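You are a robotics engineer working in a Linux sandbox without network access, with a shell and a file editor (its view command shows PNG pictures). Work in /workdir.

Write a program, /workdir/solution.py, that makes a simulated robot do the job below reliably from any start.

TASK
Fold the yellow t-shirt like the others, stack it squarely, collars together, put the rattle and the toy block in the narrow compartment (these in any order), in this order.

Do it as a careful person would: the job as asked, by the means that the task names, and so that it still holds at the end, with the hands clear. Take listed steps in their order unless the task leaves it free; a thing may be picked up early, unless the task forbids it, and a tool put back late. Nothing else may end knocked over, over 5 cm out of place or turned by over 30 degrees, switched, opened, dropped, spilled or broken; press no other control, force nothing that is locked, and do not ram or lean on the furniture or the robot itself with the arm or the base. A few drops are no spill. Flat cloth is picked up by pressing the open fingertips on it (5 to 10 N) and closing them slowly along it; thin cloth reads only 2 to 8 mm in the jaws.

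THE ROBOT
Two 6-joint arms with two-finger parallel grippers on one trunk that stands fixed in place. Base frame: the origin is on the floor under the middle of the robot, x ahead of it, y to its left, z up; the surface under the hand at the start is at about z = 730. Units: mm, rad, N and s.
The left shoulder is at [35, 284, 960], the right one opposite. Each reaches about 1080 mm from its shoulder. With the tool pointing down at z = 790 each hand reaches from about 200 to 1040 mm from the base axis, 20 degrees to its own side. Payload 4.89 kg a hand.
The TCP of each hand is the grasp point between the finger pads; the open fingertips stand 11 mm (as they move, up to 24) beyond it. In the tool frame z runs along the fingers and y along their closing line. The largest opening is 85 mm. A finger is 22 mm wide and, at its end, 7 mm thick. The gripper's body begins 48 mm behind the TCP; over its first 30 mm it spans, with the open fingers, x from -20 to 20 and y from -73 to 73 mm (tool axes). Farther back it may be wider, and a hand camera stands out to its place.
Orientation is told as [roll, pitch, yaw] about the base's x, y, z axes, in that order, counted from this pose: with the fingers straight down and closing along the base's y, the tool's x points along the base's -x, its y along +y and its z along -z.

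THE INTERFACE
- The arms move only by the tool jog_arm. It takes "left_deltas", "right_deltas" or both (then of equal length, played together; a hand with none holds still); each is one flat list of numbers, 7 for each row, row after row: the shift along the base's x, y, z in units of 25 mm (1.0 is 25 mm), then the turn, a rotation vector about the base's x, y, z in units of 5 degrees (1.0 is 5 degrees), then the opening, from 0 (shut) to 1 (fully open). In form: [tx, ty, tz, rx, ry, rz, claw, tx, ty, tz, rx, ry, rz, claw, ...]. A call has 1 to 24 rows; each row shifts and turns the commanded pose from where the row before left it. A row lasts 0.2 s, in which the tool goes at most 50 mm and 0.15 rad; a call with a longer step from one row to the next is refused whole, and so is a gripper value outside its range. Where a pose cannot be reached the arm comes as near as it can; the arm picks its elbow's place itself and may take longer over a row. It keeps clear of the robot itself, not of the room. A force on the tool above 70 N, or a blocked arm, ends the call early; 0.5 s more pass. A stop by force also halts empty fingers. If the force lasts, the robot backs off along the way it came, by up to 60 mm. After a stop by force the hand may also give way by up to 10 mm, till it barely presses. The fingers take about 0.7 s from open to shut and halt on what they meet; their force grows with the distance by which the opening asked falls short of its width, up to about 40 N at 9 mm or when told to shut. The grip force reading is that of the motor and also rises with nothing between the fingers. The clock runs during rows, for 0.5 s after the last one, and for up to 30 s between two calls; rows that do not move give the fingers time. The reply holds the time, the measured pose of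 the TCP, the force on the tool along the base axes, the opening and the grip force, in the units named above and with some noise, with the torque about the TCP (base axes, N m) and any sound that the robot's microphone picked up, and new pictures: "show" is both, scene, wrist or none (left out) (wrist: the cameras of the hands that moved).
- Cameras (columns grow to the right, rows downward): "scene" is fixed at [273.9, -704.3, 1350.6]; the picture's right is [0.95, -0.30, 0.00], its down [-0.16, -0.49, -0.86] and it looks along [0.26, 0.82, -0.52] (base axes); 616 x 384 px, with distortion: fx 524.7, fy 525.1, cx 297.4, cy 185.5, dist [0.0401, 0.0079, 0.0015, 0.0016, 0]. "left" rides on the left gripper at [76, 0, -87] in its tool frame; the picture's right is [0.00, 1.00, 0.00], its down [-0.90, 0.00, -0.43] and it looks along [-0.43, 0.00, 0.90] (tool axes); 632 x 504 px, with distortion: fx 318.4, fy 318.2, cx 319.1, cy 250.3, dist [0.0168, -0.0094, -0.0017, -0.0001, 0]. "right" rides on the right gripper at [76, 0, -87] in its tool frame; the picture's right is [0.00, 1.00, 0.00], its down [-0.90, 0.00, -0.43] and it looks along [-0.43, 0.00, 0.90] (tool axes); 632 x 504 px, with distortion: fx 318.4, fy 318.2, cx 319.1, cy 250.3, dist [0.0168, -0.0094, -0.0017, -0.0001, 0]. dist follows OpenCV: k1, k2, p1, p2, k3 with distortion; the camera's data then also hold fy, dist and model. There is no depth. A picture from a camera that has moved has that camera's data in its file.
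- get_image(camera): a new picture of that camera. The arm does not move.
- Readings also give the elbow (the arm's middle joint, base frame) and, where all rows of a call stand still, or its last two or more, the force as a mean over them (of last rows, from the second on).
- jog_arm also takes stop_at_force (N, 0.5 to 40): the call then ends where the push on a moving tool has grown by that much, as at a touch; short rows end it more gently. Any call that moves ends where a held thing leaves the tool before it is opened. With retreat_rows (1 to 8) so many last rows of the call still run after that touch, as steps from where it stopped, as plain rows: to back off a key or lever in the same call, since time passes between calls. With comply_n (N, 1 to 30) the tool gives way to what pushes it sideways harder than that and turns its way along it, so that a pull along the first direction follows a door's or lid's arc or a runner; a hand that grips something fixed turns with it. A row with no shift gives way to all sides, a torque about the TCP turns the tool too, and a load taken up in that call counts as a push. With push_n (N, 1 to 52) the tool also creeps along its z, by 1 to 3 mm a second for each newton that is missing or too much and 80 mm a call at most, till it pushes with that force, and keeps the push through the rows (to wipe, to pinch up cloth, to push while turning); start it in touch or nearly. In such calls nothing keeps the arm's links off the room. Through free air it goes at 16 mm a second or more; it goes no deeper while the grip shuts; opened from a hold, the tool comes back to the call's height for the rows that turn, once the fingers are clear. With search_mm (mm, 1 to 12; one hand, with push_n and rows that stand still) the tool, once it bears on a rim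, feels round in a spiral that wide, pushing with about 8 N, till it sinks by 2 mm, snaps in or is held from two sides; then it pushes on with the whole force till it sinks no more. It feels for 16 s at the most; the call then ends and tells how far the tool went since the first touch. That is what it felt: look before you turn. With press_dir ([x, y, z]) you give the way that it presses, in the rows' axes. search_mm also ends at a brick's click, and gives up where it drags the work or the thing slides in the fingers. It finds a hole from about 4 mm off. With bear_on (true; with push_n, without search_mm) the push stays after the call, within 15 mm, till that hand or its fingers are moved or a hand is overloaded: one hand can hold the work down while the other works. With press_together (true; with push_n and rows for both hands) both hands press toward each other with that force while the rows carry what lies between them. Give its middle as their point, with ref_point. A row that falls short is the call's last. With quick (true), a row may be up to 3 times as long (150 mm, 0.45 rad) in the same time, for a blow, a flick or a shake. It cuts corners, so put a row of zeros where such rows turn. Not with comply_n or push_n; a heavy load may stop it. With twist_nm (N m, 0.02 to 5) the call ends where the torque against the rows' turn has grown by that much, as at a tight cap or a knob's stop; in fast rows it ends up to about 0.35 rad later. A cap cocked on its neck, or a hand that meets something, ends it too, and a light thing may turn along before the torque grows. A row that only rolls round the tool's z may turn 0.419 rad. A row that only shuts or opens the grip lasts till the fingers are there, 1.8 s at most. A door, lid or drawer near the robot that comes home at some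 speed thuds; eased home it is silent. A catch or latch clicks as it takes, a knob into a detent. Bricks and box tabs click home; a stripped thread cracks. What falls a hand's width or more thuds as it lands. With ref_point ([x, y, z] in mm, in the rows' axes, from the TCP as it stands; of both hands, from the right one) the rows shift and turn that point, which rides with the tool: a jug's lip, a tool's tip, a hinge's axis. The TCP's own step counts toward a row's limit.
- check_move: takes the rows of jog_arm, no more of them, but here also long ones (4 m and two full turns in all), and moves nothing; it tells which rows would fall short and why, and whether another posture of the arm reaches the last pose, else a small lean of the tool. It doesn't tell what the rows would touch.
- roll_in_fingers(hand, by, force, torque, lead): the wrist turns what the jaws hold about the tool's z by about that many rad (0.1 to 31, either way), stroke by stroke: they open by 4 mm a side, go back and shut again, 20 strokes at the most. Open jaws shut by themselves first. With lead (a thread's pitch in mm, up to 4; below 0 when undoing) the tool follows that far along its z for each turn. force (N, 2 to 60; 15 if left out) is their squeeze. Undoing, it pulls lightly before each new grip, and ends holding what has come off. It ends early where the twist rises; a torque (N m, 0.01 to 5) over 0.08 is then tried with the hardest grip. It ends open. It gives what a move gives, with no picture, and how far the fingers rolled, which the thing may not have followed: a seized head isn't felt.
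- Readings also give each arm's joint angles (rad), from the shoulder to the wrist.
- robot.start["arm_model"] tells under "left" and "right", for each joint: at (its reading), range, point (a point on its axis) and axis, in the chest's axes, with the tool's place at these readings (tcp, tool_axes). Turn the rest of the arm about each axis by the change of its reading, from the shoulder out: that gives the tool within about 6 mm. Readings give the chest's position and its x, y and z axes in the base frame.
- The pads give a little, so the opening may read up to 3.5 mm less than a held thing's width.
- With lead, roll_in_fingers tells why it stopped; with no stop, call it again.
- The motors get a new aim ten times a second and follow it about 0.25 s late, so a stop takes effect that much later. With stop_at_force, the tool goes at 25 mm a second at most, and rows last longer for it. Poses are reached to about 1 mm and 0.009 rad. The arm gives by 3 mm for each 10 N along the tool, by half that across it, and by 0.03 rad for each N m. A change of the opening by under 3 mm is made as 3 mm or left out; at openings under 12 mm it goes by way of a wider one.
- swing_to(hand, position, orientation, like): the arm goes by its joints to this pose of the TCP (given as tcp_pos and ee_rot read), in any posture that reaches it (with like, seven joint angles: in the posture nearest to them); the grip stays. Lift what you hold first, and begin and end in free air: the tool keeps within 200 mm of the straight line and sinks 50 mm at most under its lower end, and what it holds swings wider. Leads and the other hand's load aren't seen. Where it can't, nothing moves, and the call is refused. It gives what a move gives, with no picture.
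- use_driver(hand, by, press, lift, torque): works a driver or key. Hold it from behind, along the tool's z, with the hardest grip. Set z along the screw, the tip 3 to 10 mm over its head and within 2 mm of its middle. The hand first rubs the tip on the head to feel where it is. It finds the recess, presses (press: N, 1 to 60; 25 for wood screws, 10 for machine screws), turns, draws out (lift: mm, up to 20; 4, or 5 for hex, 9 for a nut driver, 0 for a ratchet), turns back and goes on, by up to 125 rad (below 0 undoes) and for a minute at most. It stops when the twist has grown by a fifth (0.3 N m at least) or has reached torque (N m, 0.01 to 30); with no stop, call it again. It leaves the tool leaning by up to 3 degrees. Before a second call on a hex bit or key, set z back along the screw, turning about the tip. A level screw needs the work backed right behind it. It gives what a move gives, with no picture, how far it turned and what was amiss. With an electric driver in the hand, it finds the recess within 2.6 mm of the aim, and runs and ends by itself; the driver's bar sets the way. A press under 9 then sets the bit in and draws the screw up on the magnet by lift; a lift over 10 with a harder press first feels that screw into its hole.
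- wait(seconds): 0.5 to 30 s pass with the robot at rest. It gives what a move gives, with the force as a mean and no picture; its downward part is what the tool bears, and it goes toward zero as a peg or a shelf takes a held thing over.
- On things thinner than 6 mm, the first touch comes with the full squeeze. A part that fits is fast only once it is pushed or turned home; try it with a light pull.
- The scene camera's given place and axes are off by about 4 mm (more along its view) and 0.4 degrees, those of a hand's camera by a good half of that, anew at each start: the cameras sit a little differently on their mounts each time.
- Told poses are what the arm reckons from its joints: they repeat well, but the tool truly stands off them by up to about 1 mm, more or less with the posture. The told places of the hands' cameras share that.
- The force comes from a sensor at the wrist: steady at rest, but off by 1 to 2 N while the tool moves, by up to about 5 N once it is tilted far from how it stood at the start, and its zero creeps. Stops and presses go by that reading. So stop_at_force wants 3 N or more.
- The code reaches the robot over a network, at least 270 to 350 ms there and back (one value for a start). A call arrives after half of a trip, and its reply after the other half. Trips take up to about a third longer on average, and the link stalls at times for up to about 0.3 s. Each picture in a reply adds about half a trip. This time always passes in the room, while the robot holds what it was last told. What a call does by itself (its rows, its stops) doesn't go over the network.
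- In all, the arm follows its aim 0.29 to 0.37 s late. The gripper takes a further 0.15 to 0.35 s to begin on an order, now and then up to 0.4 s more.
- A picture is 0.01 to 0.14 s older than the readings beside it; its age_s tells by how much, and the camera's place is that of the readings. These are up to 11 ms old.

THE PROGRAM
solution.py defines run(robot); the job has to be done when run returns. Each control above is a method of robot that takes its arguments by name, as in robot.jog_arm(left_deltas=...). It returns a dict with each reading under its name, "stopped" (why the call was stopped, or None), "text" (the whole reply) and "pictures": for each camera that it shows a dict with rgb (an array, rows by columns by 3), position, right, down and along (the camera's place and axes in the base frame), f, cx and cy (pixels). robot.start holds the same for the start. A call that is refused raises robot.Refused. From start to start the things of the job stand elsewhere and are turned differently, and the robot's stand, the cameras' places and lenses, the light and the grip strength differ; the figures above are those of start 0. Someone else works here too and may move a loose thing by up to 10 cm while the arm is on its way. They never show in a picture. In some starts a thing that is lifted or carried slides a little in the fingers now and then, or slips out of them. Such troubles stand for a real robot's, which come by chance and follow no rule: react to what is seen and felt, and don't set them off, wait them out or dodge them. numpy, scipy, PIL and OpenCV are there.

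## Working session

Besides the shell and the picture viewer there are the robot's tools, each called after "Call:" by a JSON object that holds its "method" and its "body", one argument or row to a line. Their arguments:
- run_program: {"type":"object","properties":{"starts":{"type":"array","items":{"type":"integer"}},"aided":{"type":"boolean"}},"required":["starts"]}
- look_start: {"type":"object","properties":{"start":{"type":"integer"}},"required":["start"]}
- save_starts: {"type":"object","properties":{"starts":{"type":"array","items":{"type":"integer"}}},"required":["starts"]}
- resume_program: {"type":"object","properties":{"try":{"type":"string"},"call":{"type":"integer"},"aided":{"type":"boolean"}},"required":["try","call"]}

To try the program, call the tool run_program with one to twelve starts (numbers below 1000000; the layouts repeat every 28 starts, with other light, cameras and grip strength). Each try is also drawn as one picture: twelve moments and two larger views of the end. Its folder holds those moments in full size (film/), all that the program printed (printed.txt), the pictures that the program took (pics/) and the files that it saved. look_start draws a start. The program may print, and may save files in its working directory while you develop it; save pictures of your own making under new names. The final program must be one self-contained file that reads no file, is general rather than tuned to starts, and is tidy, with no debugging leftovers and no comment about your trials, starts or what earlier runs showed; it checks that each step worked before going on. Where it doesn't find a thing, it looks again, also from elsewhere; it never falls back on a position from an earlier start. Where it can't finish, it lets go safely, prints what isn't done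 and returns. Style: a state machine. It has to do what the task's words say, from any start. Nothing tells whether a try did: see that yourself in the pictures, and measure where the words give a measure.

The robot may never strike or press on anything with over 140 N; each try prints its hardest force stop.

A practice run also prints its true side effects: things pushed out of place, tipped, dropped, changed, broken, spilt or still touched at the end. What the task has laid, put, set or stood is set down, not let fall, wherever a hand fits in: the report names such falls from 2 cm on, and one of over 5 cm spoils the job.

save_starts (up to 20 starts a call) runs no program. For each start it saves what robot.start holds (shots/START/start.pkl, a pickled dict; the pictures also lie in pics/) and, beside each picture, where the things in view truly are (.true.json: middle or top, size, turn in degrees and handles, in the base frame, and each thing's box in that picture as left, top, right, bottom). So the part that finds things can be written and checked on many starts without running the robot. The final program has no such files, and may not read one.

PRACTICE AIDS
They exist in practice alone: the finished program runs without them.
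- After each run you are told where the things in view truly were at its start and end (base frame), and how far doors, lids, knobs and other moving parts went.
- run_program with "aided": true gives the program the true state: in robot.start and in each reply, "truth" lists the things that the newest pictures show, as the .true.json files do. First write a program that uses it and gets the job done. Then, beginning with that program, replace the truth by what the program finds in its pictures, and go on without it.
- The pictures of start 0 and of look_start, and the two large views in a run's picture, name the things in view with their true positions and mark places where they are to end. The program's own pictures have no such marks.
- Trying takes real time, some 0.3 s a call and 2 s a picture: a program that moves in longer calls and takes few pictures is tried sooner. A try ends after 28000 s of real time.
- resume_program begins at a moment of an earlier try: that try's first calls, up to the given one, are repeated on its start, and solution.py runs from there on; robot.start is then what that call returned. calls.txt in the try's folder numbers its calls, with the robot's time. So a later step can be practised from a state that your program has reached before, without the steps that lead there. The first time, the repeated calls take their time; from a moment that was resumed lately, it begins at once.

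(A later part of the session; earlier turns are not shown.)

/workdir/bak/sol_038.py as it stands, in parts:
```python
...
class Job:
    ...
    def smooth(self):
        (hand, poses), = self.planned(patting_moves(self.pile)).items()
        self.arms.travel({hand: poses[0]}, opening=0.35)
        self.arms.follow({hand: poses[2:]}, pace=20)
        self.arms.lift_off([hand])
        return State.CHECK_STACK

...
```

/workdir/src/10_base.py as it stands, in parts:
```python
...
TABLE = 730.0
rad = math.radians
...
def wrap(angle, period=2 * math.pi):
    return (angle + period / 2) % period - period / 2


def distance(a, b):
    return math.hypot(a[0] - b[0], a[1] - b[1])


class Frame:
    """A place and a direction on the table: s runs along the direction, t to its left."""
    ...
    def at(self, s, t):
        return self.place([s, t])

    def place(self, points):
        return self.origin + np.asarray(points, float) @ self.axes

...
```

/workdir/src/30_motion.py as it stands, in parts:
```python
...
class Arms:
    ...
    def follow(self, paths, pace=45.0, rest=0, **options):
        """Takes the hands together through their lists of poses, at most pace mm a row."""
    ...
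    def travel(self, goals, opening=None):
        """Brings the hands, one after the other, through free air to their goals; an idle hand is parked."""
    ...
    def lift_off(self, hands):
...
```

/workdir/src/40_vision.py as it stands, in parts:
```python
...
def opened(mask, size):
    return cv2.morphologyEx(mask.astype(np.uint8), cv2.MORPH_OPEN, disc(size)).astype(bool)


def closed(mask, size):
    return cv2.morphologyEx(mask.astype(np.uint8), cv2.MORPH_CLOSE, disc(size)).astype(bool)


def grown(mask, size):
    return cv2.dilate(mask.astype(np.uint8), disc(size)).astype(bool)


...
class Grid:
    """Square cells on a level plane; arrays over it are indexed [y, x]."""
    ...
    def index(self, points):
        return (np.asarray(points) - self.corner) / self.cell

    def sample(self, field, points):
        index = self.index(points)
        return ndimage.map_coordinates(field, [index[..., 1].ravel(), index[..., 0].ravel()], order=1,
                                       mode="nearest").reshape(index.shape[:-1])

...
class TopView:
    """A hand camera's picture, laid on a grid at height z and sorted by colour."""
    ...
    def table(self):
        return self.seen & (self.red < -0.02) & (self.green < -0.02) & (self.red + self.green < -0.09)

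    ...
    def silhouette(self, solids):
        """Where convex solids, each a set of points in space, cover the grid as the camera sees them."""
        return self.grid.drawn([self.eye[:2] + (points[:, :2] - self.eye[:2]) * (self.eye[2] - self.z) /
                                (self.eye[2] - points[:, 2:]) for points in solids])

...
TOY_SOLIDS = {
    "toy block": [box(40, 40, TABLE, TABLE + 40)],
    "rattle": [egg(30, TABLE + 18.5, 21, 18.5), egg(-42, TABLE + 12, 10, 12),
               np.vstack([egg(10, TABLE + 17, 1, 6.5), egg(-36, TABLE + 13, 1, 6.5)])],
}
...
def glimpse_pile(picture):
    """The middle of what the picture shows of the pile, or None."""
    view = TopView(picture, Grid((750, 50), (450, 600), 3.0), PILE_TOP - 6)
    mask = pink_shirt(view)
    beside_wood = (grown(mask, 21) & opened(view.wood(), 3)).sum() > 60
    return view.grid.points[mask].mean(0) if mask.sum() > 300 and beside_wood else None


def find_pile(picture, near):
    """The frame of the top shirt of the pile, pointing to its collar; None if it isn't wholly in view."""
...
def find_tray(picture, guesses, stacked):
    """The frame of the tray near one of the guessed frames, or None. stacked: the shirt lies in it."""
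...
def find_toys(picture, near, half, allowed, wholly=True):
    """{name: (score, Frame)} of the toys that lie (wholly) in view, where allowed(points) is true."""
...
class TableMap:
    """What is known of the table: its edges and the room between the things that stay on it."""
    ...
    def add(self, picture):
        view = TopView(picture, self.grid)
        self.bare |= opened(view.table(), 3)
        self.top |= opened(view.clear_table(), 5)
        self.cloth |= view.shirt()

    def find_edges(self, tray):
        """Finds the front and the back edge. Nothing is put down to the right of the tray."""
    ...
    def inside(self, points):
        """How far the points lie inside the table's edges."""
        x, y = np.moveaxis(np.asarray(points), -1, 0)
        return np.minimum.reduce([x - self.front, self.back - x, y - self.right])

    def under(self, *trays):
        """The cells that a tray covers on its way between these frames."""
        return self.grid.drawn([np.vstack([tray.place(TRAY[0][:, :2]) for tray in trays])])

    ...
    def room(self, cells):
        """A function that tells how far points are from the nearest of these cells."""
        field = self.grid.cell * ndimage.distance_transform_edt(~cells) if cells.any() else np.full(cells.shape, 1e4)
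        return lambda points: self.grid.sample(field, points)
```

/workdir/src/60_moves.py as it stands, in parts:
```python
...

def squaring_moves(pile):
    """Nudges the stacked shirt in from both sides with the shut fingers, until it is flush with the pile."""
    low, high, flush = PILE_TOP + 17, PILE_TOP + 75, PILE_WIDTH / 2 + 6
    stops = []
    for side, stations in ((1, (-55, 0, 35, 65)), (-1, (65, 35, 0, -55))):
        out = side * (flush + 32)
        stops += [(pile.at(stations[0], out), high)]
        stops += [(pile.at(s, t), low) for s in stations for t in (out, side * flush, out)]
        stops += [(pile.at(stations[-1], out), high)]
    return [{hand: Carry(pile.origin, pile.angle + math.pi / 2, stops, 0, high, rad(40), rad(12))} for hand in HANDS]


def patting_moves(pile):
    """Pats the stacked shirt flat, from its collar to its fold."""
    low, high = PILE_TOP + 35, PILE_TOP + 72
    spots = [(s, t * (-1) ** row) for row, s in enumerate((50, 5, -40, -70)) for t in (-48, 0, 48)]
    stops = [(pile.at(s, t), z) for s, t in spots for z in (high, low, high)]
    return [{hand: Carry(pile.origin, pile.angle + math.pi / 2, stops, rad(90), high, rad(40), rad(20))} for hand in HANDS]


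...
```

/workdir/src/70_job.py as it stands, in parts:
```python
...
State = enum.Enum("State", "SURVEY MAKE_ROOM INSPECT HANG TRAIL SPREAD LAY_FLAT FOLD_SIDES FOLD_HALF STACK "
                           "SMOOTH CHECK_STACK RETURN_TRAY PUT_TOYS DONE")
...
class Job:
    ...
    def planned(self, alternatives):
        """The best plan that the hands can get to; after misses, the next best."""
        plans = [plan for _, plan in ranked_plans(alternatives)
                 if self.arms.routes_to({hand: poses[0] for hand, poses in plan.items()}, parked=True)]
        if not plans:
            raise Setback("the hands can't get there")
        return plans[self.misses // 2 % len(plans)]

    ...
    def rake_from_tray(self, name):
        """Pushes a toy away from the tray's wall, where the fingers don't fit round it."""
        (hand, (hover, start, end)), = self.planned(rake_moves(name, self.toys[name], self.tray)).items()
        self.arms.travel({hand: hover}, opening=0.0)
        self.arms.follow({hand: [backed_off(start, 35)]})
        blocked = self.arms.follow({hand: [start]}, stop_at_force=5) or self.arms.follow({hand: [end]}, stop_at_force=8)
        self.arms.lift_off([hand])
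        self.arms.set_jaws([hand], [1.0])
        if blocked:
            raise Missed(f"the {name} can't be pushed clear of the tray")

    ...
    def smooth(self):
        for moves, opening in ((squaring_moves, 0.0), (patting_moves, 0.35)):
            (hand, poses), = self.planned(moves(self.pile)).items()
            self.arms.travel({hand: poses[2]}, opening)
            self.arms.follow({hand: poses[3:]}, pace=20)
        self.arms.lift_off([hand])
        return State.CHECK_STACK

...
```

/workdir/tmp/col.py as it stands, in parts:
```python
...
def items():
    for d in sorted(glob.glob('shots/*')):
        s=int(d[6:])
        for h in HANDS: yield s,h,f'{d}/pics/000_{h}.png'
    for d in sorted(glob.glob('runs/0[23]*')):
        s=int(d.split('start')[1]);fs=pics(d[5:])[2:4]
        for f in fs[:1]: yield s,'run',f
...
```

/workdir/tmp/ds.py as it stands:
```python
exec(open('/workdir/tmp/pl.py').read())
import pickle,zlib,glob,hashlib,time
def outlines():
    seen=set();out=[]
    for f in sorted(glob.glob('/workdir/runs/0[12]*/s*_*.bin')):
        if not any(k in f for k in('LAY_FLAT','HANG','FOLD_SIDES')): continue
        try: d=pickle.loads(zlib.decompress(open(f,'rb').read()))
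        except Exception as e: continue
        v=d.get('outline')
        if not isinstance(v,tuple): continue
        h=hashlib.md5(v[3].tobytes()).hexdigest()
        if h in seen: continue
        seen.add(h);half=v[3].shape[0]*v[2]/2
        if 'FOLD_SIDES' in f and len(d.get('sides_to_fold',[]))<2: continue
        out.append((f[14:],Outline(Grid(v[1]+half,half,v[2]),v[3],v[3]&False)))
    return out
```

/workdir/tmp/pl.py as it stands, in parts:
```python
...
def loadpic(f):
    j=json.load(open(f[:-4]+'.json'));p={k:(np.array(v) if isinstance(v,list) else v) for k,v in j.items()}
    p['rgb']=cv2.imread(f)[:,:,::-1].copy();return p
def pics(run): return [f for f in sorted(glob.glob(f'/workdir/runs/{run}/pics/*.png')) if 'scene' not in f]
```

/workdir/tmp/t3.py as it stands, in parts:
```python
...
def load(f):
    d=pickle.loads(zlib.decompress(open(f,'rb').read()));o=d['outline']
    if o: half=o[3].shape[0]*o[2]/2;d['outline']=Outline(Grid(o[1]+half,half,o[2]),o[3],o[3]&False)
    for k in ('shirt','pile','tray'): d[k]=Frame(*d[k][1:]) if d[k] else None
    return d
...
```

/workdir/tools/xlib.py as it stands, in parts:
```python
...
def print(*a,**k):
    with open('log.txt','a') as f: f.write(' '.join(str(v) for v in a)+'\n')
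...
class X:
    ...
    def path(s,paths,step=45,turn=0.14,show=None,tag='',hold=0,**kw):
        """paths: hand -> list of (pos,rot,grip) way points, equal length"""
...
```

```bash
cd /workdir && cat tools/ed.py && python3 - <<'E'
import re
p='src/60_moves.py';s=open(p).read()
a=s.index('def squaring_moves');b=s.index('def patting_moves')
open(p,'w').write(s[:a]+s[b:])
p='src/70_job.py';s=open(p).read()
old=s[s.index('        for moves, opening in ((squaring_moves'):s.index('        self.arms.lift_off([hand])\n        return State.CHECK_STACK')]
s=s.replace(old,'''        (hand, poses), = self.planned(patting_moves(self.pile)).items()
        self.arms.travel({hand: poses[0]}, opening=0.35)
        self.arms.follow({hand: poses[2:]}, pace=20)
''')
open(p,'w').write(s)
E
cat src/40_vision.py; cat runs/039_start472/log.txt | head -12
```

```text
def sub(p,a,b,n=1):
    import glob
    p=glob.glob(f'/workdir/src/{p}*')[0] if not p.startswith(('tools','tmp')) else '/workdir/'+p
    s=open(p).read(); assert s.count(a)>=1,(p,a); assert n!=1 or s.count(a)==1,('many',p,a); open(p,'w').write(s.replace(a,b))
def between(p,a,b,new):
    import glob
    p=glob.glob(f'/workdir/src/{p}*')[0]
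    s=open(p).read(); i=s.index(a); j=s.index(b,i); open(p,'w').write(s[:i]+new+s[j:])
# ---------------------------------------------------------------- seeing

FINGER_IN_PICTURE = np.array([(-330, 138), (-270, 136), (-217, 114), (-178, 61), (-136, 39), (-105, 41),
                              (-101, 96), (-143, 185), (-132, 215), (-84, 196), (0, 196), (0, 300), (-330, 300)])
TABLE_TINT = np.log([0.79, 1.0, 1.25])


def disc(size):
    return cv2.getStructuringElement(cv2.MORPH_ELLIPSE, (int(size) | 1, int(size) | 1))


def opened(mask, size):
    return cv2.morphologyEx(mask.astype(np.uint8), cv2.MORPH_OPEN, disc(size)).astype(bool)


def closed(mask, size):
    return cv2.morphologyEx(mask.astype(np.uint8), cv2.MORPH_CLOSE, disc(size)).astype(bool)


def grown(mask, size):
    return cv2.dilate(mask.astype(np.uint8), disc(size)).astype(bool)


def part_with_most(mask, weight):
    """The connected part of the mask that holds the most weight."""
    labels, count = ndimage.label(mask)
    if count == 0 or not (mask * weight).any():
        return np.zeros_like(mask)
    return labels == 1 + np.argmax(ndimage.sum(weight, labels, range(1, count + 1)))


class Grid:
    """Square cells on a level plane; arrays over it are indexed [y, x]."""

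    def __init__(self, centre, half, cell):
        self.cell, self.corner = cell, np.asarray(centre, float) - half
        columns, rows = (2 * np.broadcast_to(half, 2) / cell).astype(int)
        self.points = self.corner + cell * np.stack(np.meshgrid(np.arange(columns), np.arange(rows)), -1)

    def index(self, points):
        return (np.asarray(points) - self.corner) / self.cell

    def sample(self, field, points):
        index = self.index(points)
        return ndimage.map_coordinates(field, [index[..., 1].ravel(), index[..., 0].ravel()], order=1,
                                       mode="nearest").reshape(index.shape[:-1])

    def drawn(self, polygons):
        mask = np.zeros(self.points.shape[:2], np.uint8)
        for polygon in polygons:
            cv2.fillConvexPoly(mask, cv2.convexHull(np.round(16 * self.index(polygon)).astype(np.int32)), 1, shift=4)
        return mask.astype(bool)


def balanced(rgb):
    """The picture, smoothed and with its colour cast taken out; the blue table top serves as the reference."""
    rgb = cv2.GaussianBlur(rgb.astype(np.float32), (0, 0), 0.8)
    samples = rgb[::4, ::4].reshape(-1, 3) + 1
    tints = np.log(samples / samples[:, 1:2])
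    table = (tints[:, 0] < -0.06) & (tints[:, 2] > 0.07) & (samples[:, 2] > 55) & (samples[:, 2] < 235)
    if table.mean() < 0.08:
        return rgb
    gains = np.exp(0.75 * (TABLE_TINT - np.median(tints[table], 0))).astype(np.float32)
    return np.minimum(rgb * (1 + (gains - 1) * (1 - (rgb / 255) ** 8)), 255)


class TopView:
    """A hand camera's picture, laid on a grid at height z and sorted by colour."""

    def __init__(self, picture, grid, z=TABLE):
        self.grid, self.z, self.eye = grid, z, np.asarray(picture["position"], float)
        rays = np.dstack([grid.points, np.full(grid.points.shape[:2], z)]) - self.eye
        depth = np.maximum(rays @ picture["along"], 1e-3)
        x, y = np.clip(rays @ picture["right"] / depth, -1.4, 1.4), np.clip(rays @ picture["down"] / depth, -1.4, 1.4)
        k1, k2, p1, p2, k3 = picture.get("dist", np.zeros(5))
        r2 = x * x + y * y
        radial = 1 + r2 * (k1 + r2 * (k2 + r2 * k3))
        u = picture["cx"] + picture["f"] * (x * radial + 2 * p1 * x * y + p2 * (r2 + 2 * x * x))
        v = picture["cy"] + picture.get("fy", picture["f"]) * (y * radial + p1 * (r2 + 2 * y * y) + 2 * p2 * x * y)
        u, v = u.astype(np.float32), v.astype(np.float32)
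        free = np.ones(picture["rgb"].shape[:2], np.uint8)
        for mirror in (1, -1):
            finger = FINGER_IN_PICTURE * [mirror, 1] + [picture["cx"], picture["cy"]]
            cv2.fillPoly(free, [finger.astype(np.int32)], 0)
        self.seen = cv2.remap(cv2.erode(free, disc(7), borderValue=0), u, v, cv2.INTER_NEAREST).astype(bool)
        self.rgb = cv2.remap(balanced(picture["rgb"]), u, v, cv2.INTER_LINEAR)
        self.bright = self.rgb.max(2) + 1
        self.red = (self.rgb[..., 0] - self.rgb[..., 1]) / self.bright
        self.green = (self.rgb[..., 1] - self.rgb[..., 2]) / self.bright

    def table(self):
        return self.seen & (self.red < -0.02) & (self.green < -0.02) & (self.red + self.green < -0.09)

    def clear_table(self):
        """The table without the doubtful shades of blue, which a window or the robot may have too."""
        table, blue = self.table(), -self.red - self.green
        if not table.any():
            return table
        return table & (blue > 0.6 * np.median(blue[table])) & (self.bright > 0.45 * np.median(self.bright[table]))

    def wood(self):
        return self.seen & (self.red > 0.05) & (self.green > 0.55 * self.red) & (self.red + self.green > 0.17)

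    def pink(self):
        burnt = (self.rgb[..., 0] > 240) & (self.red > -0.004) & (np.abs(self.green - 0.01) < 0.05)
        return self.seen & (burnt | (self.red > 0.05) & (self.green < 0.4 * self.red) & (self.green > -0.7 * self.red))

    def leaf(self):
        return self.seen & (self.red < -0.07) & (self.green > 0.08)

    def flower(self):
        """The green leaf and the orange heart of the print."""
        heart = self.seen & (self.red > 0.26) & (self.green > 0.2) & (self.bright > 70)
        return self.leaf() | opened(heart, 9 / self.grid.cell)

    def shirt(self):
        """The yellow cloth, with its print and the places where the light burns it white."""
        yellow = self.seen & (self.green > 1.75 * self.red + 0.04) & (self.red > -0.06) & (self.green > 0.05)
        core = yellow & (self.green > 0.2) & (self.green > 2.3 * self.red)
        burnt = self.seen & (self.rgb[..., :2].min(2) > 225) & (self.red + self.green > -0.04) & (self.red < 0.05)
        mask = opened(closed(yellow | burnt, 5 / self.grid.cell), 5 / self.grid.cell)
        mask = part_with_most(mask, core)
        in_shade = closed(mask, 36 / self.grid.cell) & self.seen & (self.green > 0.15) & (self.red > -0.06)
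        mask = ndimage.binary_fill_holes(opened(mask | in_shade, 5 / self.grid.cell))
        return mask & ((mask & core).sum() * self.grid.cell ** 2 > 1500)

    def silhouette(self, solids):
        """Where convex solids, each a set of points in space, cover the grid as the camera sees them."""
        return self.grid.drawn([self.eye[:2] + (points[:, :2] - self.eye[:2]) * (self.eye[2] - self.z) /
                                (self.eye[2] - points[:, 2:]) for points in solids])

    def fit(self, mask, solids, guesses):
        """(score up to 1, Frame) of the model whose silhouette matches the mask best."""
        sign = np.where(mask, 1, -1) * self.seen

        def score(place):
            frame = Frame(*place)
            inside = self.silhouette([np.c_[frame.place(points[:, :2]), points[:, 2]] for points in solids])
            rim = grown(inside, 17 / self.grid.cell) & ~inside
            return (sign[inside].sum() - 2 * (mask & rim).sum()) / max(inside.sum(), 1)

        best, place = max(((score(guess), tuple(guess)) for guess in guesses))
        size = max(np.abs(points[:, :2]).max() for points in solids)
        for step in (8, 4, 2, 1, 0.5):
            moves = np.vstack([np.eye(3), -np.eye(3)]) * [step, step, step / size]
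            for _ in range(12):
                better, there = max((score(place + move), tuple(place + move)) for move in moves)
                if better <= best:
                    break
                best, place = better, there
        return best, Frame(*place)


def box(length, width, bottom, top):
    return np.array(list(itertools.product((-length / 2, length / 2), (-width / 2, width / 2), (bottom, top))))


def egg(s, z, length, radius):
    return np.array([[s + length * math.cos(a), radius * math.sin(a) * math.cos(b), z + radius * math.sin(a) * math.sin(b)]
                     for a in np.linspace(0, math.pi, 7) for b in np.linspace(0, 2 * math.pi, 10, endpoint=False)])


# The tray's frame points the way the collars do; the narrow compartment lies at one of its ends.
TRAY = [box(240, 320, TABLE, TABLE + 26)]
TRAY_FLOOR = TABLE + 5
COMPARTMENT_OFFSET = 109.0
PILE_LENGTH, PILE_WIDTH, PILE_TOP = 178.0, 163.0, TABLE + 45
TOY_SOLIDS = {
    "toy block": [box(40, 40, TABLE, TABLE + 40)],
    "rattle": [egg(30, TABLE + 18.5, 21, 18.5), egg(-42, TABLE + 12, 10, 12),
               np.vstack([egg(10, TABLE + 17, 1, 6.5), egg(-36, TABLE + 13, 1, 6.5)])],
}


def footprint(name, toy):
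    return toy.place(np.vstack(TOY_SOLIDS[name])[:, :2])


def pink_shirt(view):
    pink = opened(view.pink(), 7 / view.grid.cell)
    shirt = part_with_most(pink, np.maximum(view.red - 0.06, 0) * view.bright * (view.bright > 50))
    return ndimage.binary_fill_holes(closed(shirt, 15 / view.grid.cell))


def glimpse_pile(picture):
    """The middle of what the picture shows of the pile, or None."""
    view = TopView(picture, Grid((750, 50), (450, 600), 3.0), PILE_TOP - 6)
    mask = pink_shirt(view)
    beside_wood = (grown(mask, 21) & opened(view.wood(), 3)).sum() > 60
    return view.grid.points[mask].mean(0) if mask.sum() > 300 and beside_wood else None


def find_pile(picture, near):
    """The frame of the top shirt of the pile, pointing to its collar; None if it isn't wholly in view."""
    view = TopView(picture, Grid(near, 170, 1.0), PILE_TOP - 6)
    mask = pink_shirt(view)
    if not 17000 < mask.sum() < 34000 or (grown(mask, 7) & ~view.seen).any():
        return None
    points = view.grid.points[mask]
    centre, _, angle = cv2.minAreaRect(points.astype(np.float32))
    inner = ~grown(~mask, 25)
    stem, blossom = inner & view.leaf(), inner & view.flower() & ~view.leaf()
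    way = 0.0
    if stem.any() and blossom.any():
        way = angle_of(view.grid.points[blossom].mean(0) - view.grid.points[stem].mean(0))
    frame = Frame(*centre, way + wrap(rad(angle) - way, math.pi / 2))
    for _ in range(2):
        local = frame.local(points)
        stations = np.arange(-45, 46, 5)
        middles = [np.mean(np.percentile(local[np.abs(local[:, 0] - s) < 2.5, 1], [0, 100])) for s in stations]
        slope, shift = np.polyfit(stations, middles, 1)
        frame = Frame(*frame.at(np.mean(np.percentile(local[:, 0], [0.2, 99.8])), shift), frame.angle + slope)
    return frame


def find_tray(picture, guesses, stacked):
    """The frame of the tray near one of the guessed frames, or None. stacked: the shirt lies in it."""
    view = TopView(picture, Grid(guesses[0].origin, 340, 2.0))
    mask = opened(view.wood() | view.pink(), 3)
    mask = mask | view.shirt() if stacked else mask & ~view.shirt()
    score, frame = view.fit(ndimage.binary_fill_holes(closed(mask, 11)), TRAY, [[*guess.origin, guess.angle] for guess in guesses])
    return frame if score > 0.6 else None


def find_toys_in(picture, compartment):
    """{name: place along the compartment} of the toys in it: the pale block, and the rattle by its green band."""
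    view = TopView(picture, Grid(compartment.origin, 140, 1.0), TRAY_FLOOR + 28)
    local = compartment.local(view.grid.points)
    inside, warm = view.seen & (np.abs(local) < (108, 38)).all(-1), view.red + view.green
    pale = inside & (warm < 0.62 * np.median(warm[inside])) & (view.bright > 1.15 * np.median(view.bright[inside]))
    block = opened(closed(pale & (view.red > -0.02), 13), 21)
    band = opened(inside & (view.red < 0.2 * np.median(view.red[inside])) & (view.green > -0.1) & ~grown(block, 9), 5)
    return {name: local[mask][:, 0].mean() for name, mask, least in (("toy block", block, 600), ("rattle", band, 110))
            if mask.sum() > least}


def find_toys(picture, near, half, allowed, wholly=True):
    """{name: (score, Frame)} of the toys that lie (wholly) in view, where allowed(points) is true."""
    wide = TopView(picture, Grid(near, half, 2.0), TABLE + 15)
    things = opened(closed(wide.seen & ~wide.table(), 3), 3) & allowed(wide.grid.points)
    labels, count = ndimage.label(things)
    found = {}
    for blob in (labels == label for label in range(1, count + 1)):
        warm = (wide.red + wide.green)[blob].mean()
        if not 1100 < blob.sum() * 4 < 6000 or warm < 0.05 or (wholly and (grown(blob, 3) & ~wide.seen).any()):
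            continue
        centre = wide.grid.points[blob].mean(0)
        view = TopView(picture, Grid(centre, 90, 1.0), TABLE + 15)
        mask = closed(view.seen & ~view.table() & (view.red + view.green > -0.12), 3) & allowed(view.grid.points)
        mask &= wide.grid.sample(grown(blob, 5).astype(float), view.grid.points) > 0.5
        fits = [(*view.fit(ndimage.binary_fill_holes(mask), solids, [[*centre, a] for a in np.arange(0, period, 0.26)]), name)
                for (name, solids), period in zip(TOY_SOLIDS.items(), (math.pi / 2, 2 * math.pi))]
        score, frame, name = max(fits, key=lambda fit: fit[0])
        if score > max(0.48, found.get(name, (0,))[0]):
            found[name] = score, frame
    return found


class TableMap:
    """What is known of the table: its edges and the room between the things that stay on it."""

    def __init__(self):
        self.grid = Grid((700, 200), (600, 950), 4.0)
        self.bare, self.top, self.cloth, self.taken = (np.zeros(self.grid.points.shape[:2], bool) for _ in range(4))
        self.front = self.back = self.right = self.tall = None

    def add(self, picture):
        view = TopView(picture, self.grid)
        self.bare |= opened(view.table(), 3)
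        self.top |= opened(view.clear_table(), 5)
        self.cloth |= view.shirt()

    def find_edges(self, tray):
        """Finds the front and the back edge. Nothing is put down to the right of the tray."""
        self.right = tray.place(TRAY[0][:, :2])[:, 1].min()
        top = part_with_most(self.top, self.top) & (self.grid.points[..., 1] > self.right)
        xs = np.where(top, self.grid.points[..., 0], np.nan)[top.sum(1) > 40]
        if len(xs) < 50:
            raise NotFound("the table isn't seen")
        self.front, self.back = np.percentile(np.nanmin(xs, 1), 25), np.percentile(np.nanmax(xs, 1), 85) + 15

    def inside(self, points):
        """How far the points lie inside the table's edges."""
        x, y = np.moveaxis(np.asarray(points), -1, 0)
        return np.minimum.reduce([x - self.front, self.back - x, y - self.right])

    def under(self, *trays):
        """The cells that a tray covers on its way between these frames."""
        return self.grid.drawn([np.vstack([tray.place(TRAY[0][:, :2]) for tray in trays])])

    def settle(self, tray, toys):
        """Marks the cells of the things that stay; those at the back of the table count as tall."""
        free = self.bare | grown(self.cloth | self.under(tray), 13) | (self.inside(self.grid.points) < 10)
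        for frame in toys:
            free |= np.linalg.norm(self.grid.points - frame.origin, axis=-1) < 75
        self.taken = ~closed(free, 7)
        self.tall = self.room(self.taken & (self.grid.points[..., 0] > self.front + 470))

    def room(self, cells):
        """A function that tells how far points are from the nearest of these cells."""
        field = self.grid.cell * ndimage.distance_transform_edt(~cells) if cells.any() else np.full(cells.shape, 1e4)
        return lambda points: self.grid.sample(field, points)


== SURVEY call 0 t=0 real 0
  !! NotFound the rattle isn't found | line 1211
== SURVEY call 30 t=65 real 53
    tray F(663 -187 1) pile F(666 -238 4) toys {'toy block': F(919 69 15), 'rattle': F(909 -44 260)} edges [ 284.  975. -349.] None
== MAKE_ROOM call 54 t=114 real 95
    tray F(663 -187 1) pile F(666 -238 4) toys {'toy block': F(919 69 15), 'rattle': F(909 -44 260)} edges [ 284.  975. -349.] {'trail': F(416 -1 0), 'spread': F(560 215 20), 'flat': F(308 143 0)}
== INSPECT call 54 t=114 real 97
    outline [ 407. -134.] area 24266 pic 22
    shoulders  (11.8 F(489 -125 -165))
== HANG call 57 t=124 real 104
    pinch right[450 -221 757 y-49 l0] w4.0
    carry right[416 200 1196 y-48 l1] w4.0
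```

```bash
cd /workdir && ls runs/039_start472/pics | head -50; cat tmp/pl.py; cat tmp/reg.py | head -40
```

```text
000_left.json
000_left.png
000_right.json
000_right.png
000_scene.json
000_scene.png
006_right.json
006_right.png
008_right.json
008_right.png
013_left.json
013_left.png
015_left.json
015_left.png
018_left.json
018_left.png
020_left.json
020_left.png
024_right.json
024_right.png
028_left.json
028_left.png
031_left.json
031_left.png
035_right.json
035_right.png
039_left.json
039_left.png
046_right.json
046_right.png
050_left.json
050_left.png
053_left.json
053_left.png
055_left.json
055_left.png
058_left.json
058_left.png
060_left.json
060_left.png
063_left.json
063_left.png
065_left.json
065_left.png
068_left.json
068_left.png
070_left.json
070_left.png
074_right.json
074_right.png
import glob,json,cv2,numpy as np,os
exec(''.join(open(f).read() for f in sorted(glob.glob('/workdir/src/[1-7]0_*.py'))))
def loadpic(f):
    j=json.load(open(f[:-4]+'.json'));p={k:(np.array(v) if isinstance(v,list) else v) for k,v in j.items()}
    p['rgb']=cv2.imread(f)[:,:,::-1].copy();return p
def pics(run): return [f for f in sorted(glob.glob(f'/workdir/runs/{run}/pics/*.png')) if 'scene' not in f]
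exec(open('/workdir/tmp/ds.py').read())
import sys;sys.path.insert(0,'tools');import lay
TT={s:lay.things(s) for s in range(28)}
casts={'none':(1,1,1),'blue':(.9,1,1.1),'warm':(1.1,1,.9),'mag':(1.04,1,1.04),'green':(.96,1,.96),'dark':(.7,.7,.7),'bright':(1.25,1.25,1.25)}
for cn in sys.argv[1:]:
  E=[];bad=[];n=0
  for d in sorted(glob.glob('runs/02[789]*')+glob.glob('runs/03*')):
    s=int(d.split('start')[1]);T=TT[s%28];p=T['folded baby t-shirt'];pile0=Frame(*p['centre'][:2],rad(p['yaw']+90))
    P=[loadpic(f) for f in pics(d[5:])[:7]]
    if len(P)<7 or not os.path.exists(d+'/s000_SURVEY.bin'): continue
    for q in P:q['rgb']=np.clip(q['rgb']*np.array(casts[cn]),0,255).astype(np.uint8)
    if distance(P[2]['position'],pile0.origin)>200: continue
    n+=1;g=glimpse_pile(P[2]);pile=g is not None and find_pile(P[2],g)
    tray=pile and find_tray(P[2],[Frame(*pile.at(0,t),pile.angle) for t in (52,-52)],False)
    if not tray and d[5:8]=='028': continue
    if not tray: bad.append((s,'pile' if not pile else 'tray'));continue
    E.append([*(pile.origin-pile0.origin),math.degrees(wrap(pile.angle-pile0.angle))])
    if s==419 or os.environ.get('PILE'): continue
    t=TableMap()
    for q in P:t.add(q)
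    t.find_edges(tray);ot=t.room(t.under(tray));al=lambda pts:(t.inside(pts)>4)&(ot(pts)>5)
    S=sorted([(sc,nm,fr) for q in P for nm,(sc,fr) in find_toys(q,tray.origin+(0,250),420,al).items()],key=lambda x:x[0]);toys={nm:fr for _,nm,fr in S}
    for nm in TOY_SOLIDS:
        if nm not in toys: bad.append((s,nm,'none'))
        elif distance(toys[nm].origin,T[nm]['centre'])>12: bad.append((s,nm,round(distance(toys[nm].origin,T[nm]['centre']))))
    c=T['baby t-shirt']['centre'];F=188+50*round((c[0]-128-188)/50)
    if abs(t.front-F)>12: bad.append((s,'front',t.front-F))
    a=t.cloth.sum()*16
    if not 20000<a<60000: bad.append((s,'cloth',a))
  E=np.array(E);print(cn,n,'pile err',E.mean(0).round(1),E.std(0).round(1),np.abs(E).max(0).round(1),bad,flush=True)
```

```bash
cd /workdir && cat > tmp/t5.py <<'E'
exec(open('/workdir/tmp/pl.py').read())
F=pics('039_start472');P=[loadpic(f) for f in F]
tray=Frame(663,-187,rad(1))
t=TableMap()
for q in P[:7]:t.add(q)
t.find_edges(tray);print(t.front,t.back,t.right)
ot=t.room(t.under(tray));al=lambda pts:(t.inside(pts)>4)&(ot(pts)>5)
ims=[]
for f,q in list(zip(F,P))[:16]:
    print(f[-14:],q['position'].round(),{k:(round(v[0],2),v[1].origin.round()) for k,v in find_toys(q,tray.origin+(0,250),420,al).items()})
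    ims.append(cv2.resize(q['rgb'][:,:,::-1],None,fx=.5,fy=.5))
cv2.imwrite('tmp/a.png',np.vstack([np.hstack(ims[i:i+4]) for i in range(0,16,4)]))
E
python3 tmp/t5.py
```

```text
284.0 975.0 -349.06991999749664
s/000_left.png [ 501.  201. 1132.] {}
/000_right.png [ 565. -379. 1141.] {'toy block': (np.float64(0.86), array([921.,  69.]))}
/006_right.png [ 683. -198. 1166.] {}
/008_right.png [ 463.  -86. 1200.] {}
s/013_left.png [ 694.  115. 1168.] {'toy block': (np.float64(0.86), array([915.,  67.]))}
s/015_left.png [ 464.  374. 1201.] {}
s/018_left.png [ 749.  374. 1186.] {'toy block': (np.float64(0.92), array([913.,  65.]))}
s/020_left.png [ 706.  194. 1169.] {}
/024_right.png [ 706. -106. 1169.] {}
s/028_left.png [ 760.  432. 1186.] {}
s/031_left.png [ 644.  194. 1200.] {}
/035_right.png [ 644. -106. 1199.] {}
s/039_left.png [ 644.  433. 1200.] {}
/046_right.png [ 682. -198. 1166.] {}
s/050_left.png [ 464.  -86. 1199.] {}
s/053_left.png [ 694.  116. 1168.] {'toy block': (np.float64(0.87), array([915.,  67.]))}
```

View /workdir/tmp/a.png

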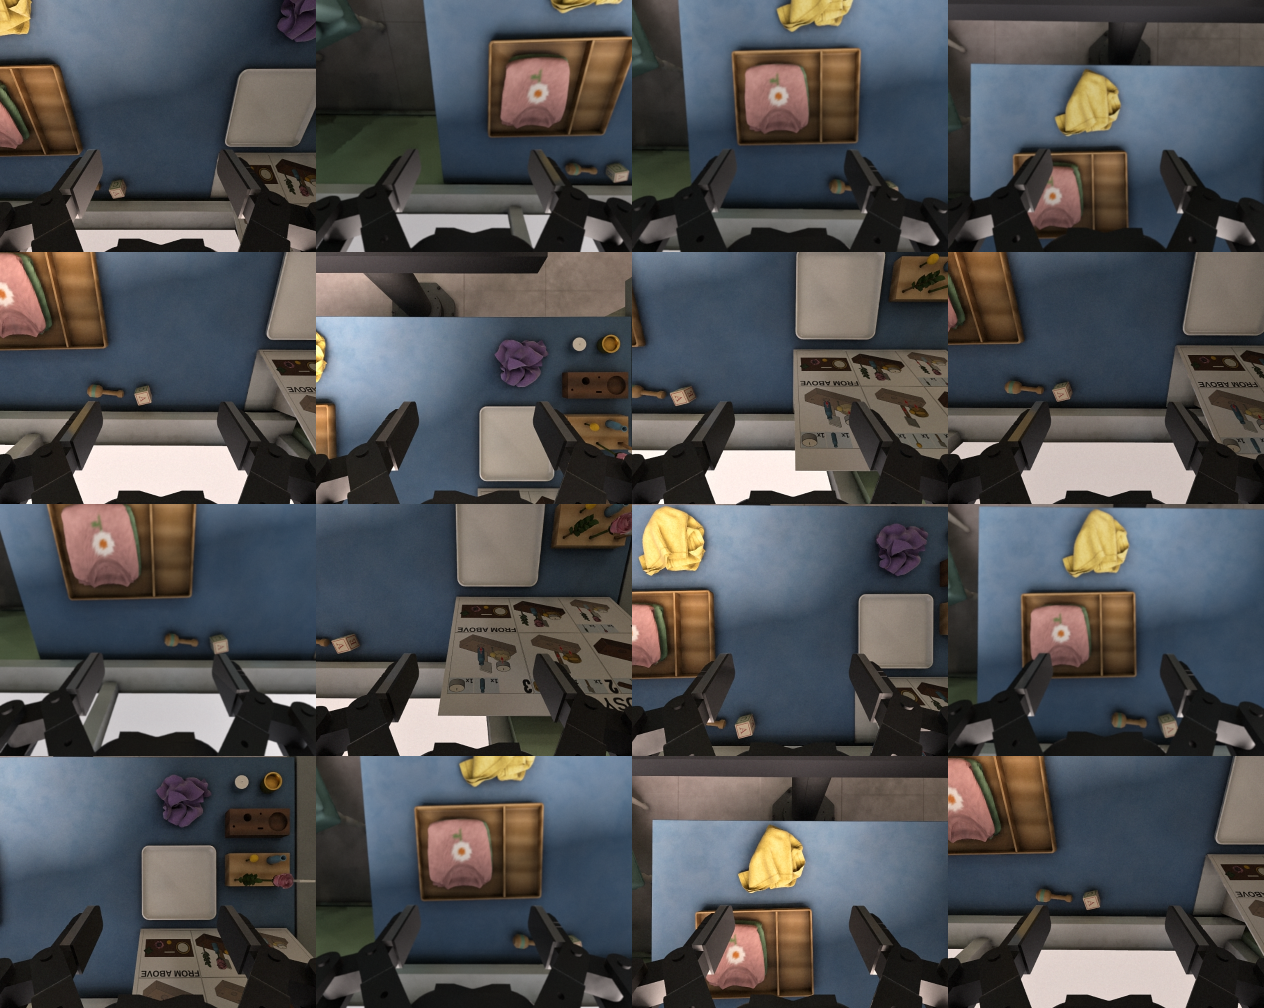

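```bash
cd /workdir && cat > tmp/t6.py <<'E'
exec(open('/workdir/tmp/pl.py').read())
F=pics('039_start472');P=[loadpic(f) for f in F]
tray=Frame(663,-187,rad(1))
t=TableMap()
for q in P[:7]:t.add(q)
t.find_edges(tray)
ot=t.room(t.under(tray));al=lambda pts:(t.inside(pts)>4)&(ot(pts)>5)
rows=[]
for i in (1,4,7,8,10,11):
    wide=TopView(P[i],Grid((900,10),130,2.0),TABLE+15)
    things = opened(closed(wide.seen & ~wide.table(), 3), 3) & al(wide.grid.points)
    labels,count=ndimage.label(things)
    for l in range(1,count+1):
        b=labels==l;print(i,wide.grid.points[b].mean(0).round(),b.sum()*4,round(float((wide.red+wide.green)[b].mean()),3),(grown(b,3)&~wide.seen).any())
    print('table',np.median((wide.red+wide.green)[wide.table()]),np.median(wide.bright[wide.table()]))
    im=np.vstack([np.clip(wide.rgb*2,0,255).astype(np.uint8)[:,:,::-1],np.dstack([things*255]*3).astype(np.uint8),np.dstack([np.clip(128+300*(wide.red+wide.green),0,255)]*3).astype(np.uint8)])
    rows.append(cv2.resize(im,None,fx=2,fy=2,interpolation=0))
cv2.imwrite('tmp/a.png',np.hstack(rows))
E
python3 tmp/t6.py
```

```text
1 [785. -66.] 408 0.116 False
1 [910. -28.] 2008 0.298 True
1 [969.  18.] 36 -0.168 True
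1 [927.  77.] 5076 0.14 False
1 [970.  34.] 4 -0.183 False
1 [970.  43.] 16 -0.203 False
1 [970.  67.] 16 -0.251 False
table -0.42056882 80.87845
4 [904. -49.] 3004 0.361 True
4 [969.  24.] 376 -0.048 True
4 [919.  66.] 3156 0.237 False
4 [970. 109.] 16 -0.166 False
4 [970. 122.] 4 -0.106 False
table -0.35146585 89.62565
7 [968. -98.] 164 -0.021 True
7 [906. -52.] 3468 0.359 True
7 [917.  65.] 3172 0.26 True
7 [969.  70.] 228 -0.013 True
7 [960.  60.] 20 -0.173 False
7 [970. 118.] 4 -0.147 False
7 [970. 130.] 28 -0.098 False
table -0.35170096 74.3016
8 [970. -46.] 380 -0.018 False
8 [907. -48.] 3100 0.331 False
8 [772. -20.] 12 -0.058 False
8 [909.  68.] 2076 0.226 True
table -0.37007642 78.35502
10 [910.   4.] 184 0.367 True
10 [908.  62.] 1836 0.223 True
table -0.37313932 92.80922
11 [904. -51.] 2656 0.324 True
11 [911.  66.] 2208 0.186 True
table -0.41918838 81.513374
```

View /workdir/tmp/a.png

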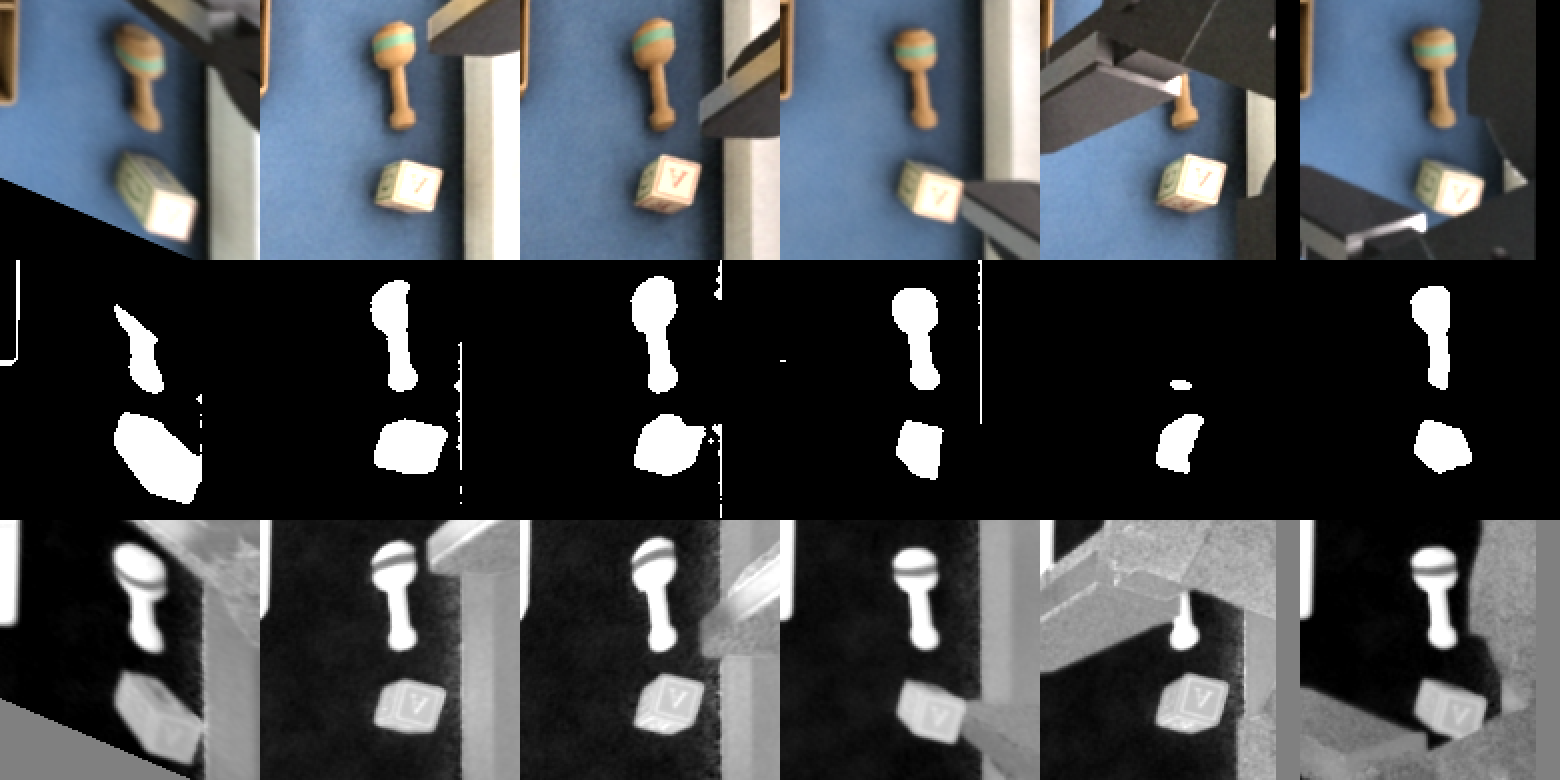

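```bash
cd /workdir && cat > tmp/t6.py <<'E'
exec(open('/workdir/tmp/pl.py').read())
F=pics('039_start472');P=[loadpic(f) for f in F]
tray=Frame(663,-187,rad(1))
t=TableMap()
for q in P[:7]:t.add(q)
t.find_edges(tray)
ot=t.room(t.under(tray));al=lambda pts:(t.inside(pts)>4)&(ot(pts)>5)
_f=TopView.fit;ims=[]
def fit(self,mask,solids,g):
    r=_f(self,mask,solids,g);print('  fit',len(solids),round(r[0],2),r[1].origin.round(),round(math.degrees(r[1].angle)))
    if len(solids)==3:
        s=self.silhouette([np.c_[r[1].place(p[:, :2]), p[:, 2]] for p in solids])
        ims.append(np.vstack([np.clip(self.rgb*2,0,255).astype(np.uint8)[:,:,::-1],np.dstack([mask*255,s*255,self.seen*90]).astype(np.uint8)]))
    return r
TopView.fit=fit
for i in (4,7,8,11,16,17,18):
    print(i,F[i][-14:],P[i]['position'].round());find_toys(P[i],(900,0),420,al,False)
cv2.imwrite('tmp/a.png',np.hstack(ims[:10]))
E
python3 tmp/t6.py
```

```text
4 s/013_left.png [ 694.  115. 1168.]
  fit 1 0.35 [908. -69.] -2
  fit 3 0.55 [904. -43.] 258
  fit 1 0.86 [915.  67.] 15
  fit 3 -0.22 [930.  60.] 157
7 s/020_left.png [ 706.  194. 1169.]
  fit 1 0.28 [897. -65.] 23
  fit 3 0.44 [906. -46.] 260
  fit 1 0.87 [913.  67.] 16
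  fit 3 -0.03 [929.  57.] 149
  fit 1 0.32 [606. 412.] 85
  fit 3 -0.18 [705. 397.] 8
8 /024_right.png [ 706. -106. 1169.]
  fit 1 0.29 [901. -66.] 47
  fit 3 0.41 [907. -43.] 259
  fit 1 0.51 [908.  66.] 54
  fit 3 -0.14 [888.  54.] 45
11 /035_right.png [ 644. -106. 1199.]
  fit 1 0.35 [904. -67.] 33
  fit 3 0.68 [904. -44.] 259
  fit 1 0.67 [914.  67.] 19
  fit 3 0.18 [934.  50.] 132
16 s/055_left.png [ 464.  373. 1200.]
17 s/058_left.png [ 749.  374. 1187.]
  fit 1 0.25 [904. -80.] 110
  fit 3 0.51 [905. -39.] 262
  fit 1 0.91 [912.  65.] 13
  fit 3 -0.21 [924.  54.] 134
18 s/060_left.png [ 707.  193. 1167.]
  fit 1 0.26 [897. -65.] 20
  fit 3 0.47 [905. -44.] 260
  fit 1 0.89 [913.  67.] 16
  fit 3 -0.03 [928.  57.] 148
  fit 1 -0.08 [666. 410.] 45
  fit 3 -0.29 [699. 395.] 178
```

View /workdir/tmp/a.png

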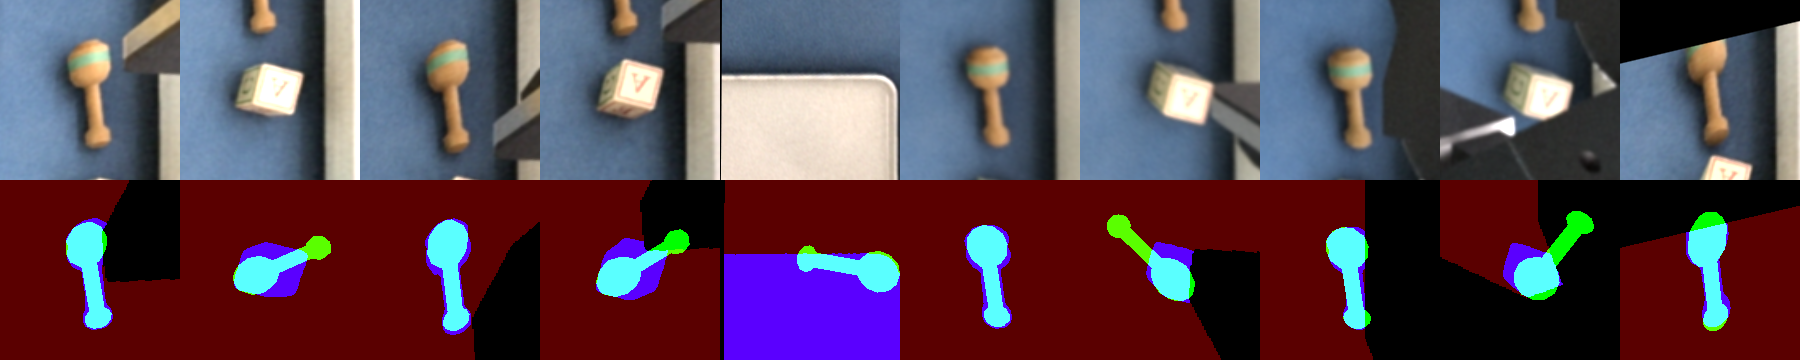

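```bash
cd /workdir && cat tmp/ds.py | head -30; cat > tmp/t7.py <<'E'
exec(open('/workdir/tmp/pl.py').read())
import sys;sys.path.insert(0,'tools');import lay,pickle
from multiprocessing import Pool
TT={s:lay.things(s) for s in range(28)}
def blobs(picture, near, half, allowed):
    wide = TopView(picture, Grid(near, half, 2.0), TABLE + 15)
    things = opened(closed(wide.seen & ~wide.table(), 3), 3) & allowed(wide.grid.points)
    labels, count = ndimage.label(things)
    for blob in (labels == label for label in range(1, count + 1)):
        warm = (wide.red + wide.green)[blob].mean()
        if not 1100 < blob.sum() * 4 < 6000 or warm < 0.05: continue
        whole=not (grown(blob, 3) & ~wide.seen).any()
        centre = wide.grid.points[blob].mean(0)
        view = TopView(picture, Grid(centre, 90, 1.0), TABLE + 15)
        base = closed(view.seen & ~view.table() & (view.red + view.green > -0.12), 3) & allowed(view.grid.points)
        base &= wide.grid.sample(grown(blob, 5).astype(float), view.grid.points) > 0.5
        base=ndimage.binary_fill_holes(base)
        d=view.rgb[...,:2].mean(2)-view.rgb[...,2]
        tb=grown(base,25)&~grown(base,9)&view.table()
        lo=np.median(d[tb]) if tb.any() else -20;hi=np.median(d[base])
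        m2=ndimage.binary_fill_holes(closed(base&(d>lo+0.5*(hi-lo)),3))
        out=[]
        for mask in (base,m2):
            fits = [(*view.fit(mask, solids, [[*centre, a] for a in np.arange(0, period, 0.26)]), name)
                for (name, solids), period in zip(TOY_SOLIDS.items(), (math.pi / 2, 2 * math.pi))]
            sc,fr,nm=max(fits,key=lambda f:f[0]);out.append((sc,nm,*fr.origin,fr.angle))
        yield whole,warm,out
def one(d):
    s=int(d.split('start')[1]);T=TT[s%28];p=T['folded baby t-shirt'];pile0=Frame(*p['centre'][:2],rad(p['yaw']+90))
    P=[loadpic(f) for f in pics(d[5:])[:7]]
    if len(P)<7 or not os.path.exists(d+'/s000_SURVEY.bin') or s==419: return []
    g=glimpse_pile(P[2]);pile=g is not None and find_pile(P[2],g)
    tray=pile and find_tray(P[2],[Frame(*pile.at(0,t),pile.angle) for t in (52,-52)],False)
    if not tray: return []
    t=TableMap()
    for q in P:t.add(q)
    t.find_edges(tray);ot=t.room(t.under(tray));al=lambda pts:(t.inside(pts)>4)&(ot(pts)>5)
    R=[]
    for i,q in enumerate(P):
        for whole,warm,out in blobs(q,tray.origin+(0,250),420,al):
            R.append((s,i,whole,warm,[(o[0],o[1],distance(o[2:4],T[o[1]]['centre']),abs(wrap(o[4]-rad(T[o[1]]['yaw']),math.pi/2)),o[2:4]) for o in out]))
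    return R
if __name__=='__main__':
    with Pool(os.cpu_count()) as p: R=sum(p.map(one,sorted(glob.glob('runs/02[789]*')+glob.glob('runs/03*'))),[])
    pickle.dump(R,open('tmp/t7.pkl','wb'))
E
nproc; time OMP_NUM_THREADS=1 python3 tmp/t7.py; cat > tmp/t8.py <<'E'
import pickle,numpy as np
R=pickle.load(open('tmp/t7.pkl','rb'));np.set_printoptions(precision=2,suppress=True,linewidth=200)
print(len(R),len({r[0] for r in R}))
for v in (0,1):
  for whole in (True,False):
    for nm in ('rattle','toy block'):
        X=np.array([(r[4][v][0],r[4][v][2]) for r in R if r[2]==whole and r[4][v][1]==nm]);ok=X[:,1]<15
        print(v,whole,nm,'true n',ok.sum(),np.percentile(X[ok,0],[0,2,10,50]),'err',np.percentile(X[ok,1],[50,90]),'false n',(~ok).sum(),np.sort(X[~ok,0])[::-1][:10])
E
python3 tmp/t8.py
```

```text
exec(open('/workdir/tmp/pl.py').read())
import pickle,zlib,glob,hashlib,time
def outlines():
    seen=set();out=[]
    for f in sorted(glob.glob('/workdir/runs/0[12]*/s*_*.bin')):
        if not any(k in f for k in('LAY_FLAT','HANG','FOLD_SIDES')): continue
        try: d=pickle.loads(zlib.decompress(open(f,'rb').read()))
        except Exception as e: continue
        v=d.get('outline')
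        if not isinstance(v,tuple): continue
        h=hashlib.md5(v[3].tobytes()).hexdigest()
        if h in seen: continue
        seen.add(h);half=v[3].shape[0]*v[2]/2
        if 'FOLD_SIDES' in f and len(d.get('sides_to_fold',[]))<2: continue
        out.append((f[14:],Outline(Grid(v[1]+half,half,v[2]),v[3],v[3]&False)))
    return out
2
804 57
0 True rattle true n 199 [0.48 0.49 0.55 0.65] err [3.2  6.02] false n 8 [-0.34 -0.42 -0.49 -0.56 -0.6  -0.68 -0.71 -0.71]
0 True toy block true n 198 [0.63 0.77 0.83 0.9 ] err [2.58 5.32] false n 22 [0.35 0.35 0.34 0.34 0.32 0.29 0.28 0.27 0.26 0.26]
0 False rattle true n 89 [0.08 0.19 0.24 0.58] err [4.24 8.72] false n 125 [0.52 0.52 0.51 0.5  0.5  0.49 0.49 0.48 0.48 0.47]
0 False toy block true n 63 [0.26 0.34 0.41 0.66] err [3.77 8.08] false n 100 [0.59 0.59 0.59 0.59 0.58 0.55 0.55 0.55 0.54 0.53]
1 True rattle true n 199 [0.65 0.7  0.73 0.77] err [3.44 6.29] false n 8 [-0.35 -0.42 -0.51 -0.56 -0.6  -0.68 -0.71 -0.73]
1 True toy block true n 198 [0.31 0.57 0.68 0.81] err [2.58 5.12] false n 22 [0.38 0.37 0.35 0.35 0.35 0.32 0.28 0.28 0.26 0.26]
1 False rattle true n 87 [0.13 0.14 0.25 0.63] err [3.92 8.29] false n 123 [0.52 0.52 0.5  0.49 0.49 0.49 0.48 0.48 0.47 0.47]
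1 False toy block true n 65 [0.26 0.28 0.37 0.64] err [3.99 7.56] false n 102 [0.58 0.58 0.57 0.56 0.56 0.55 0.55 0.54 0.5  0.48]
real	1m39.042s
user	3m4.117s
sys	0m8.785s
```

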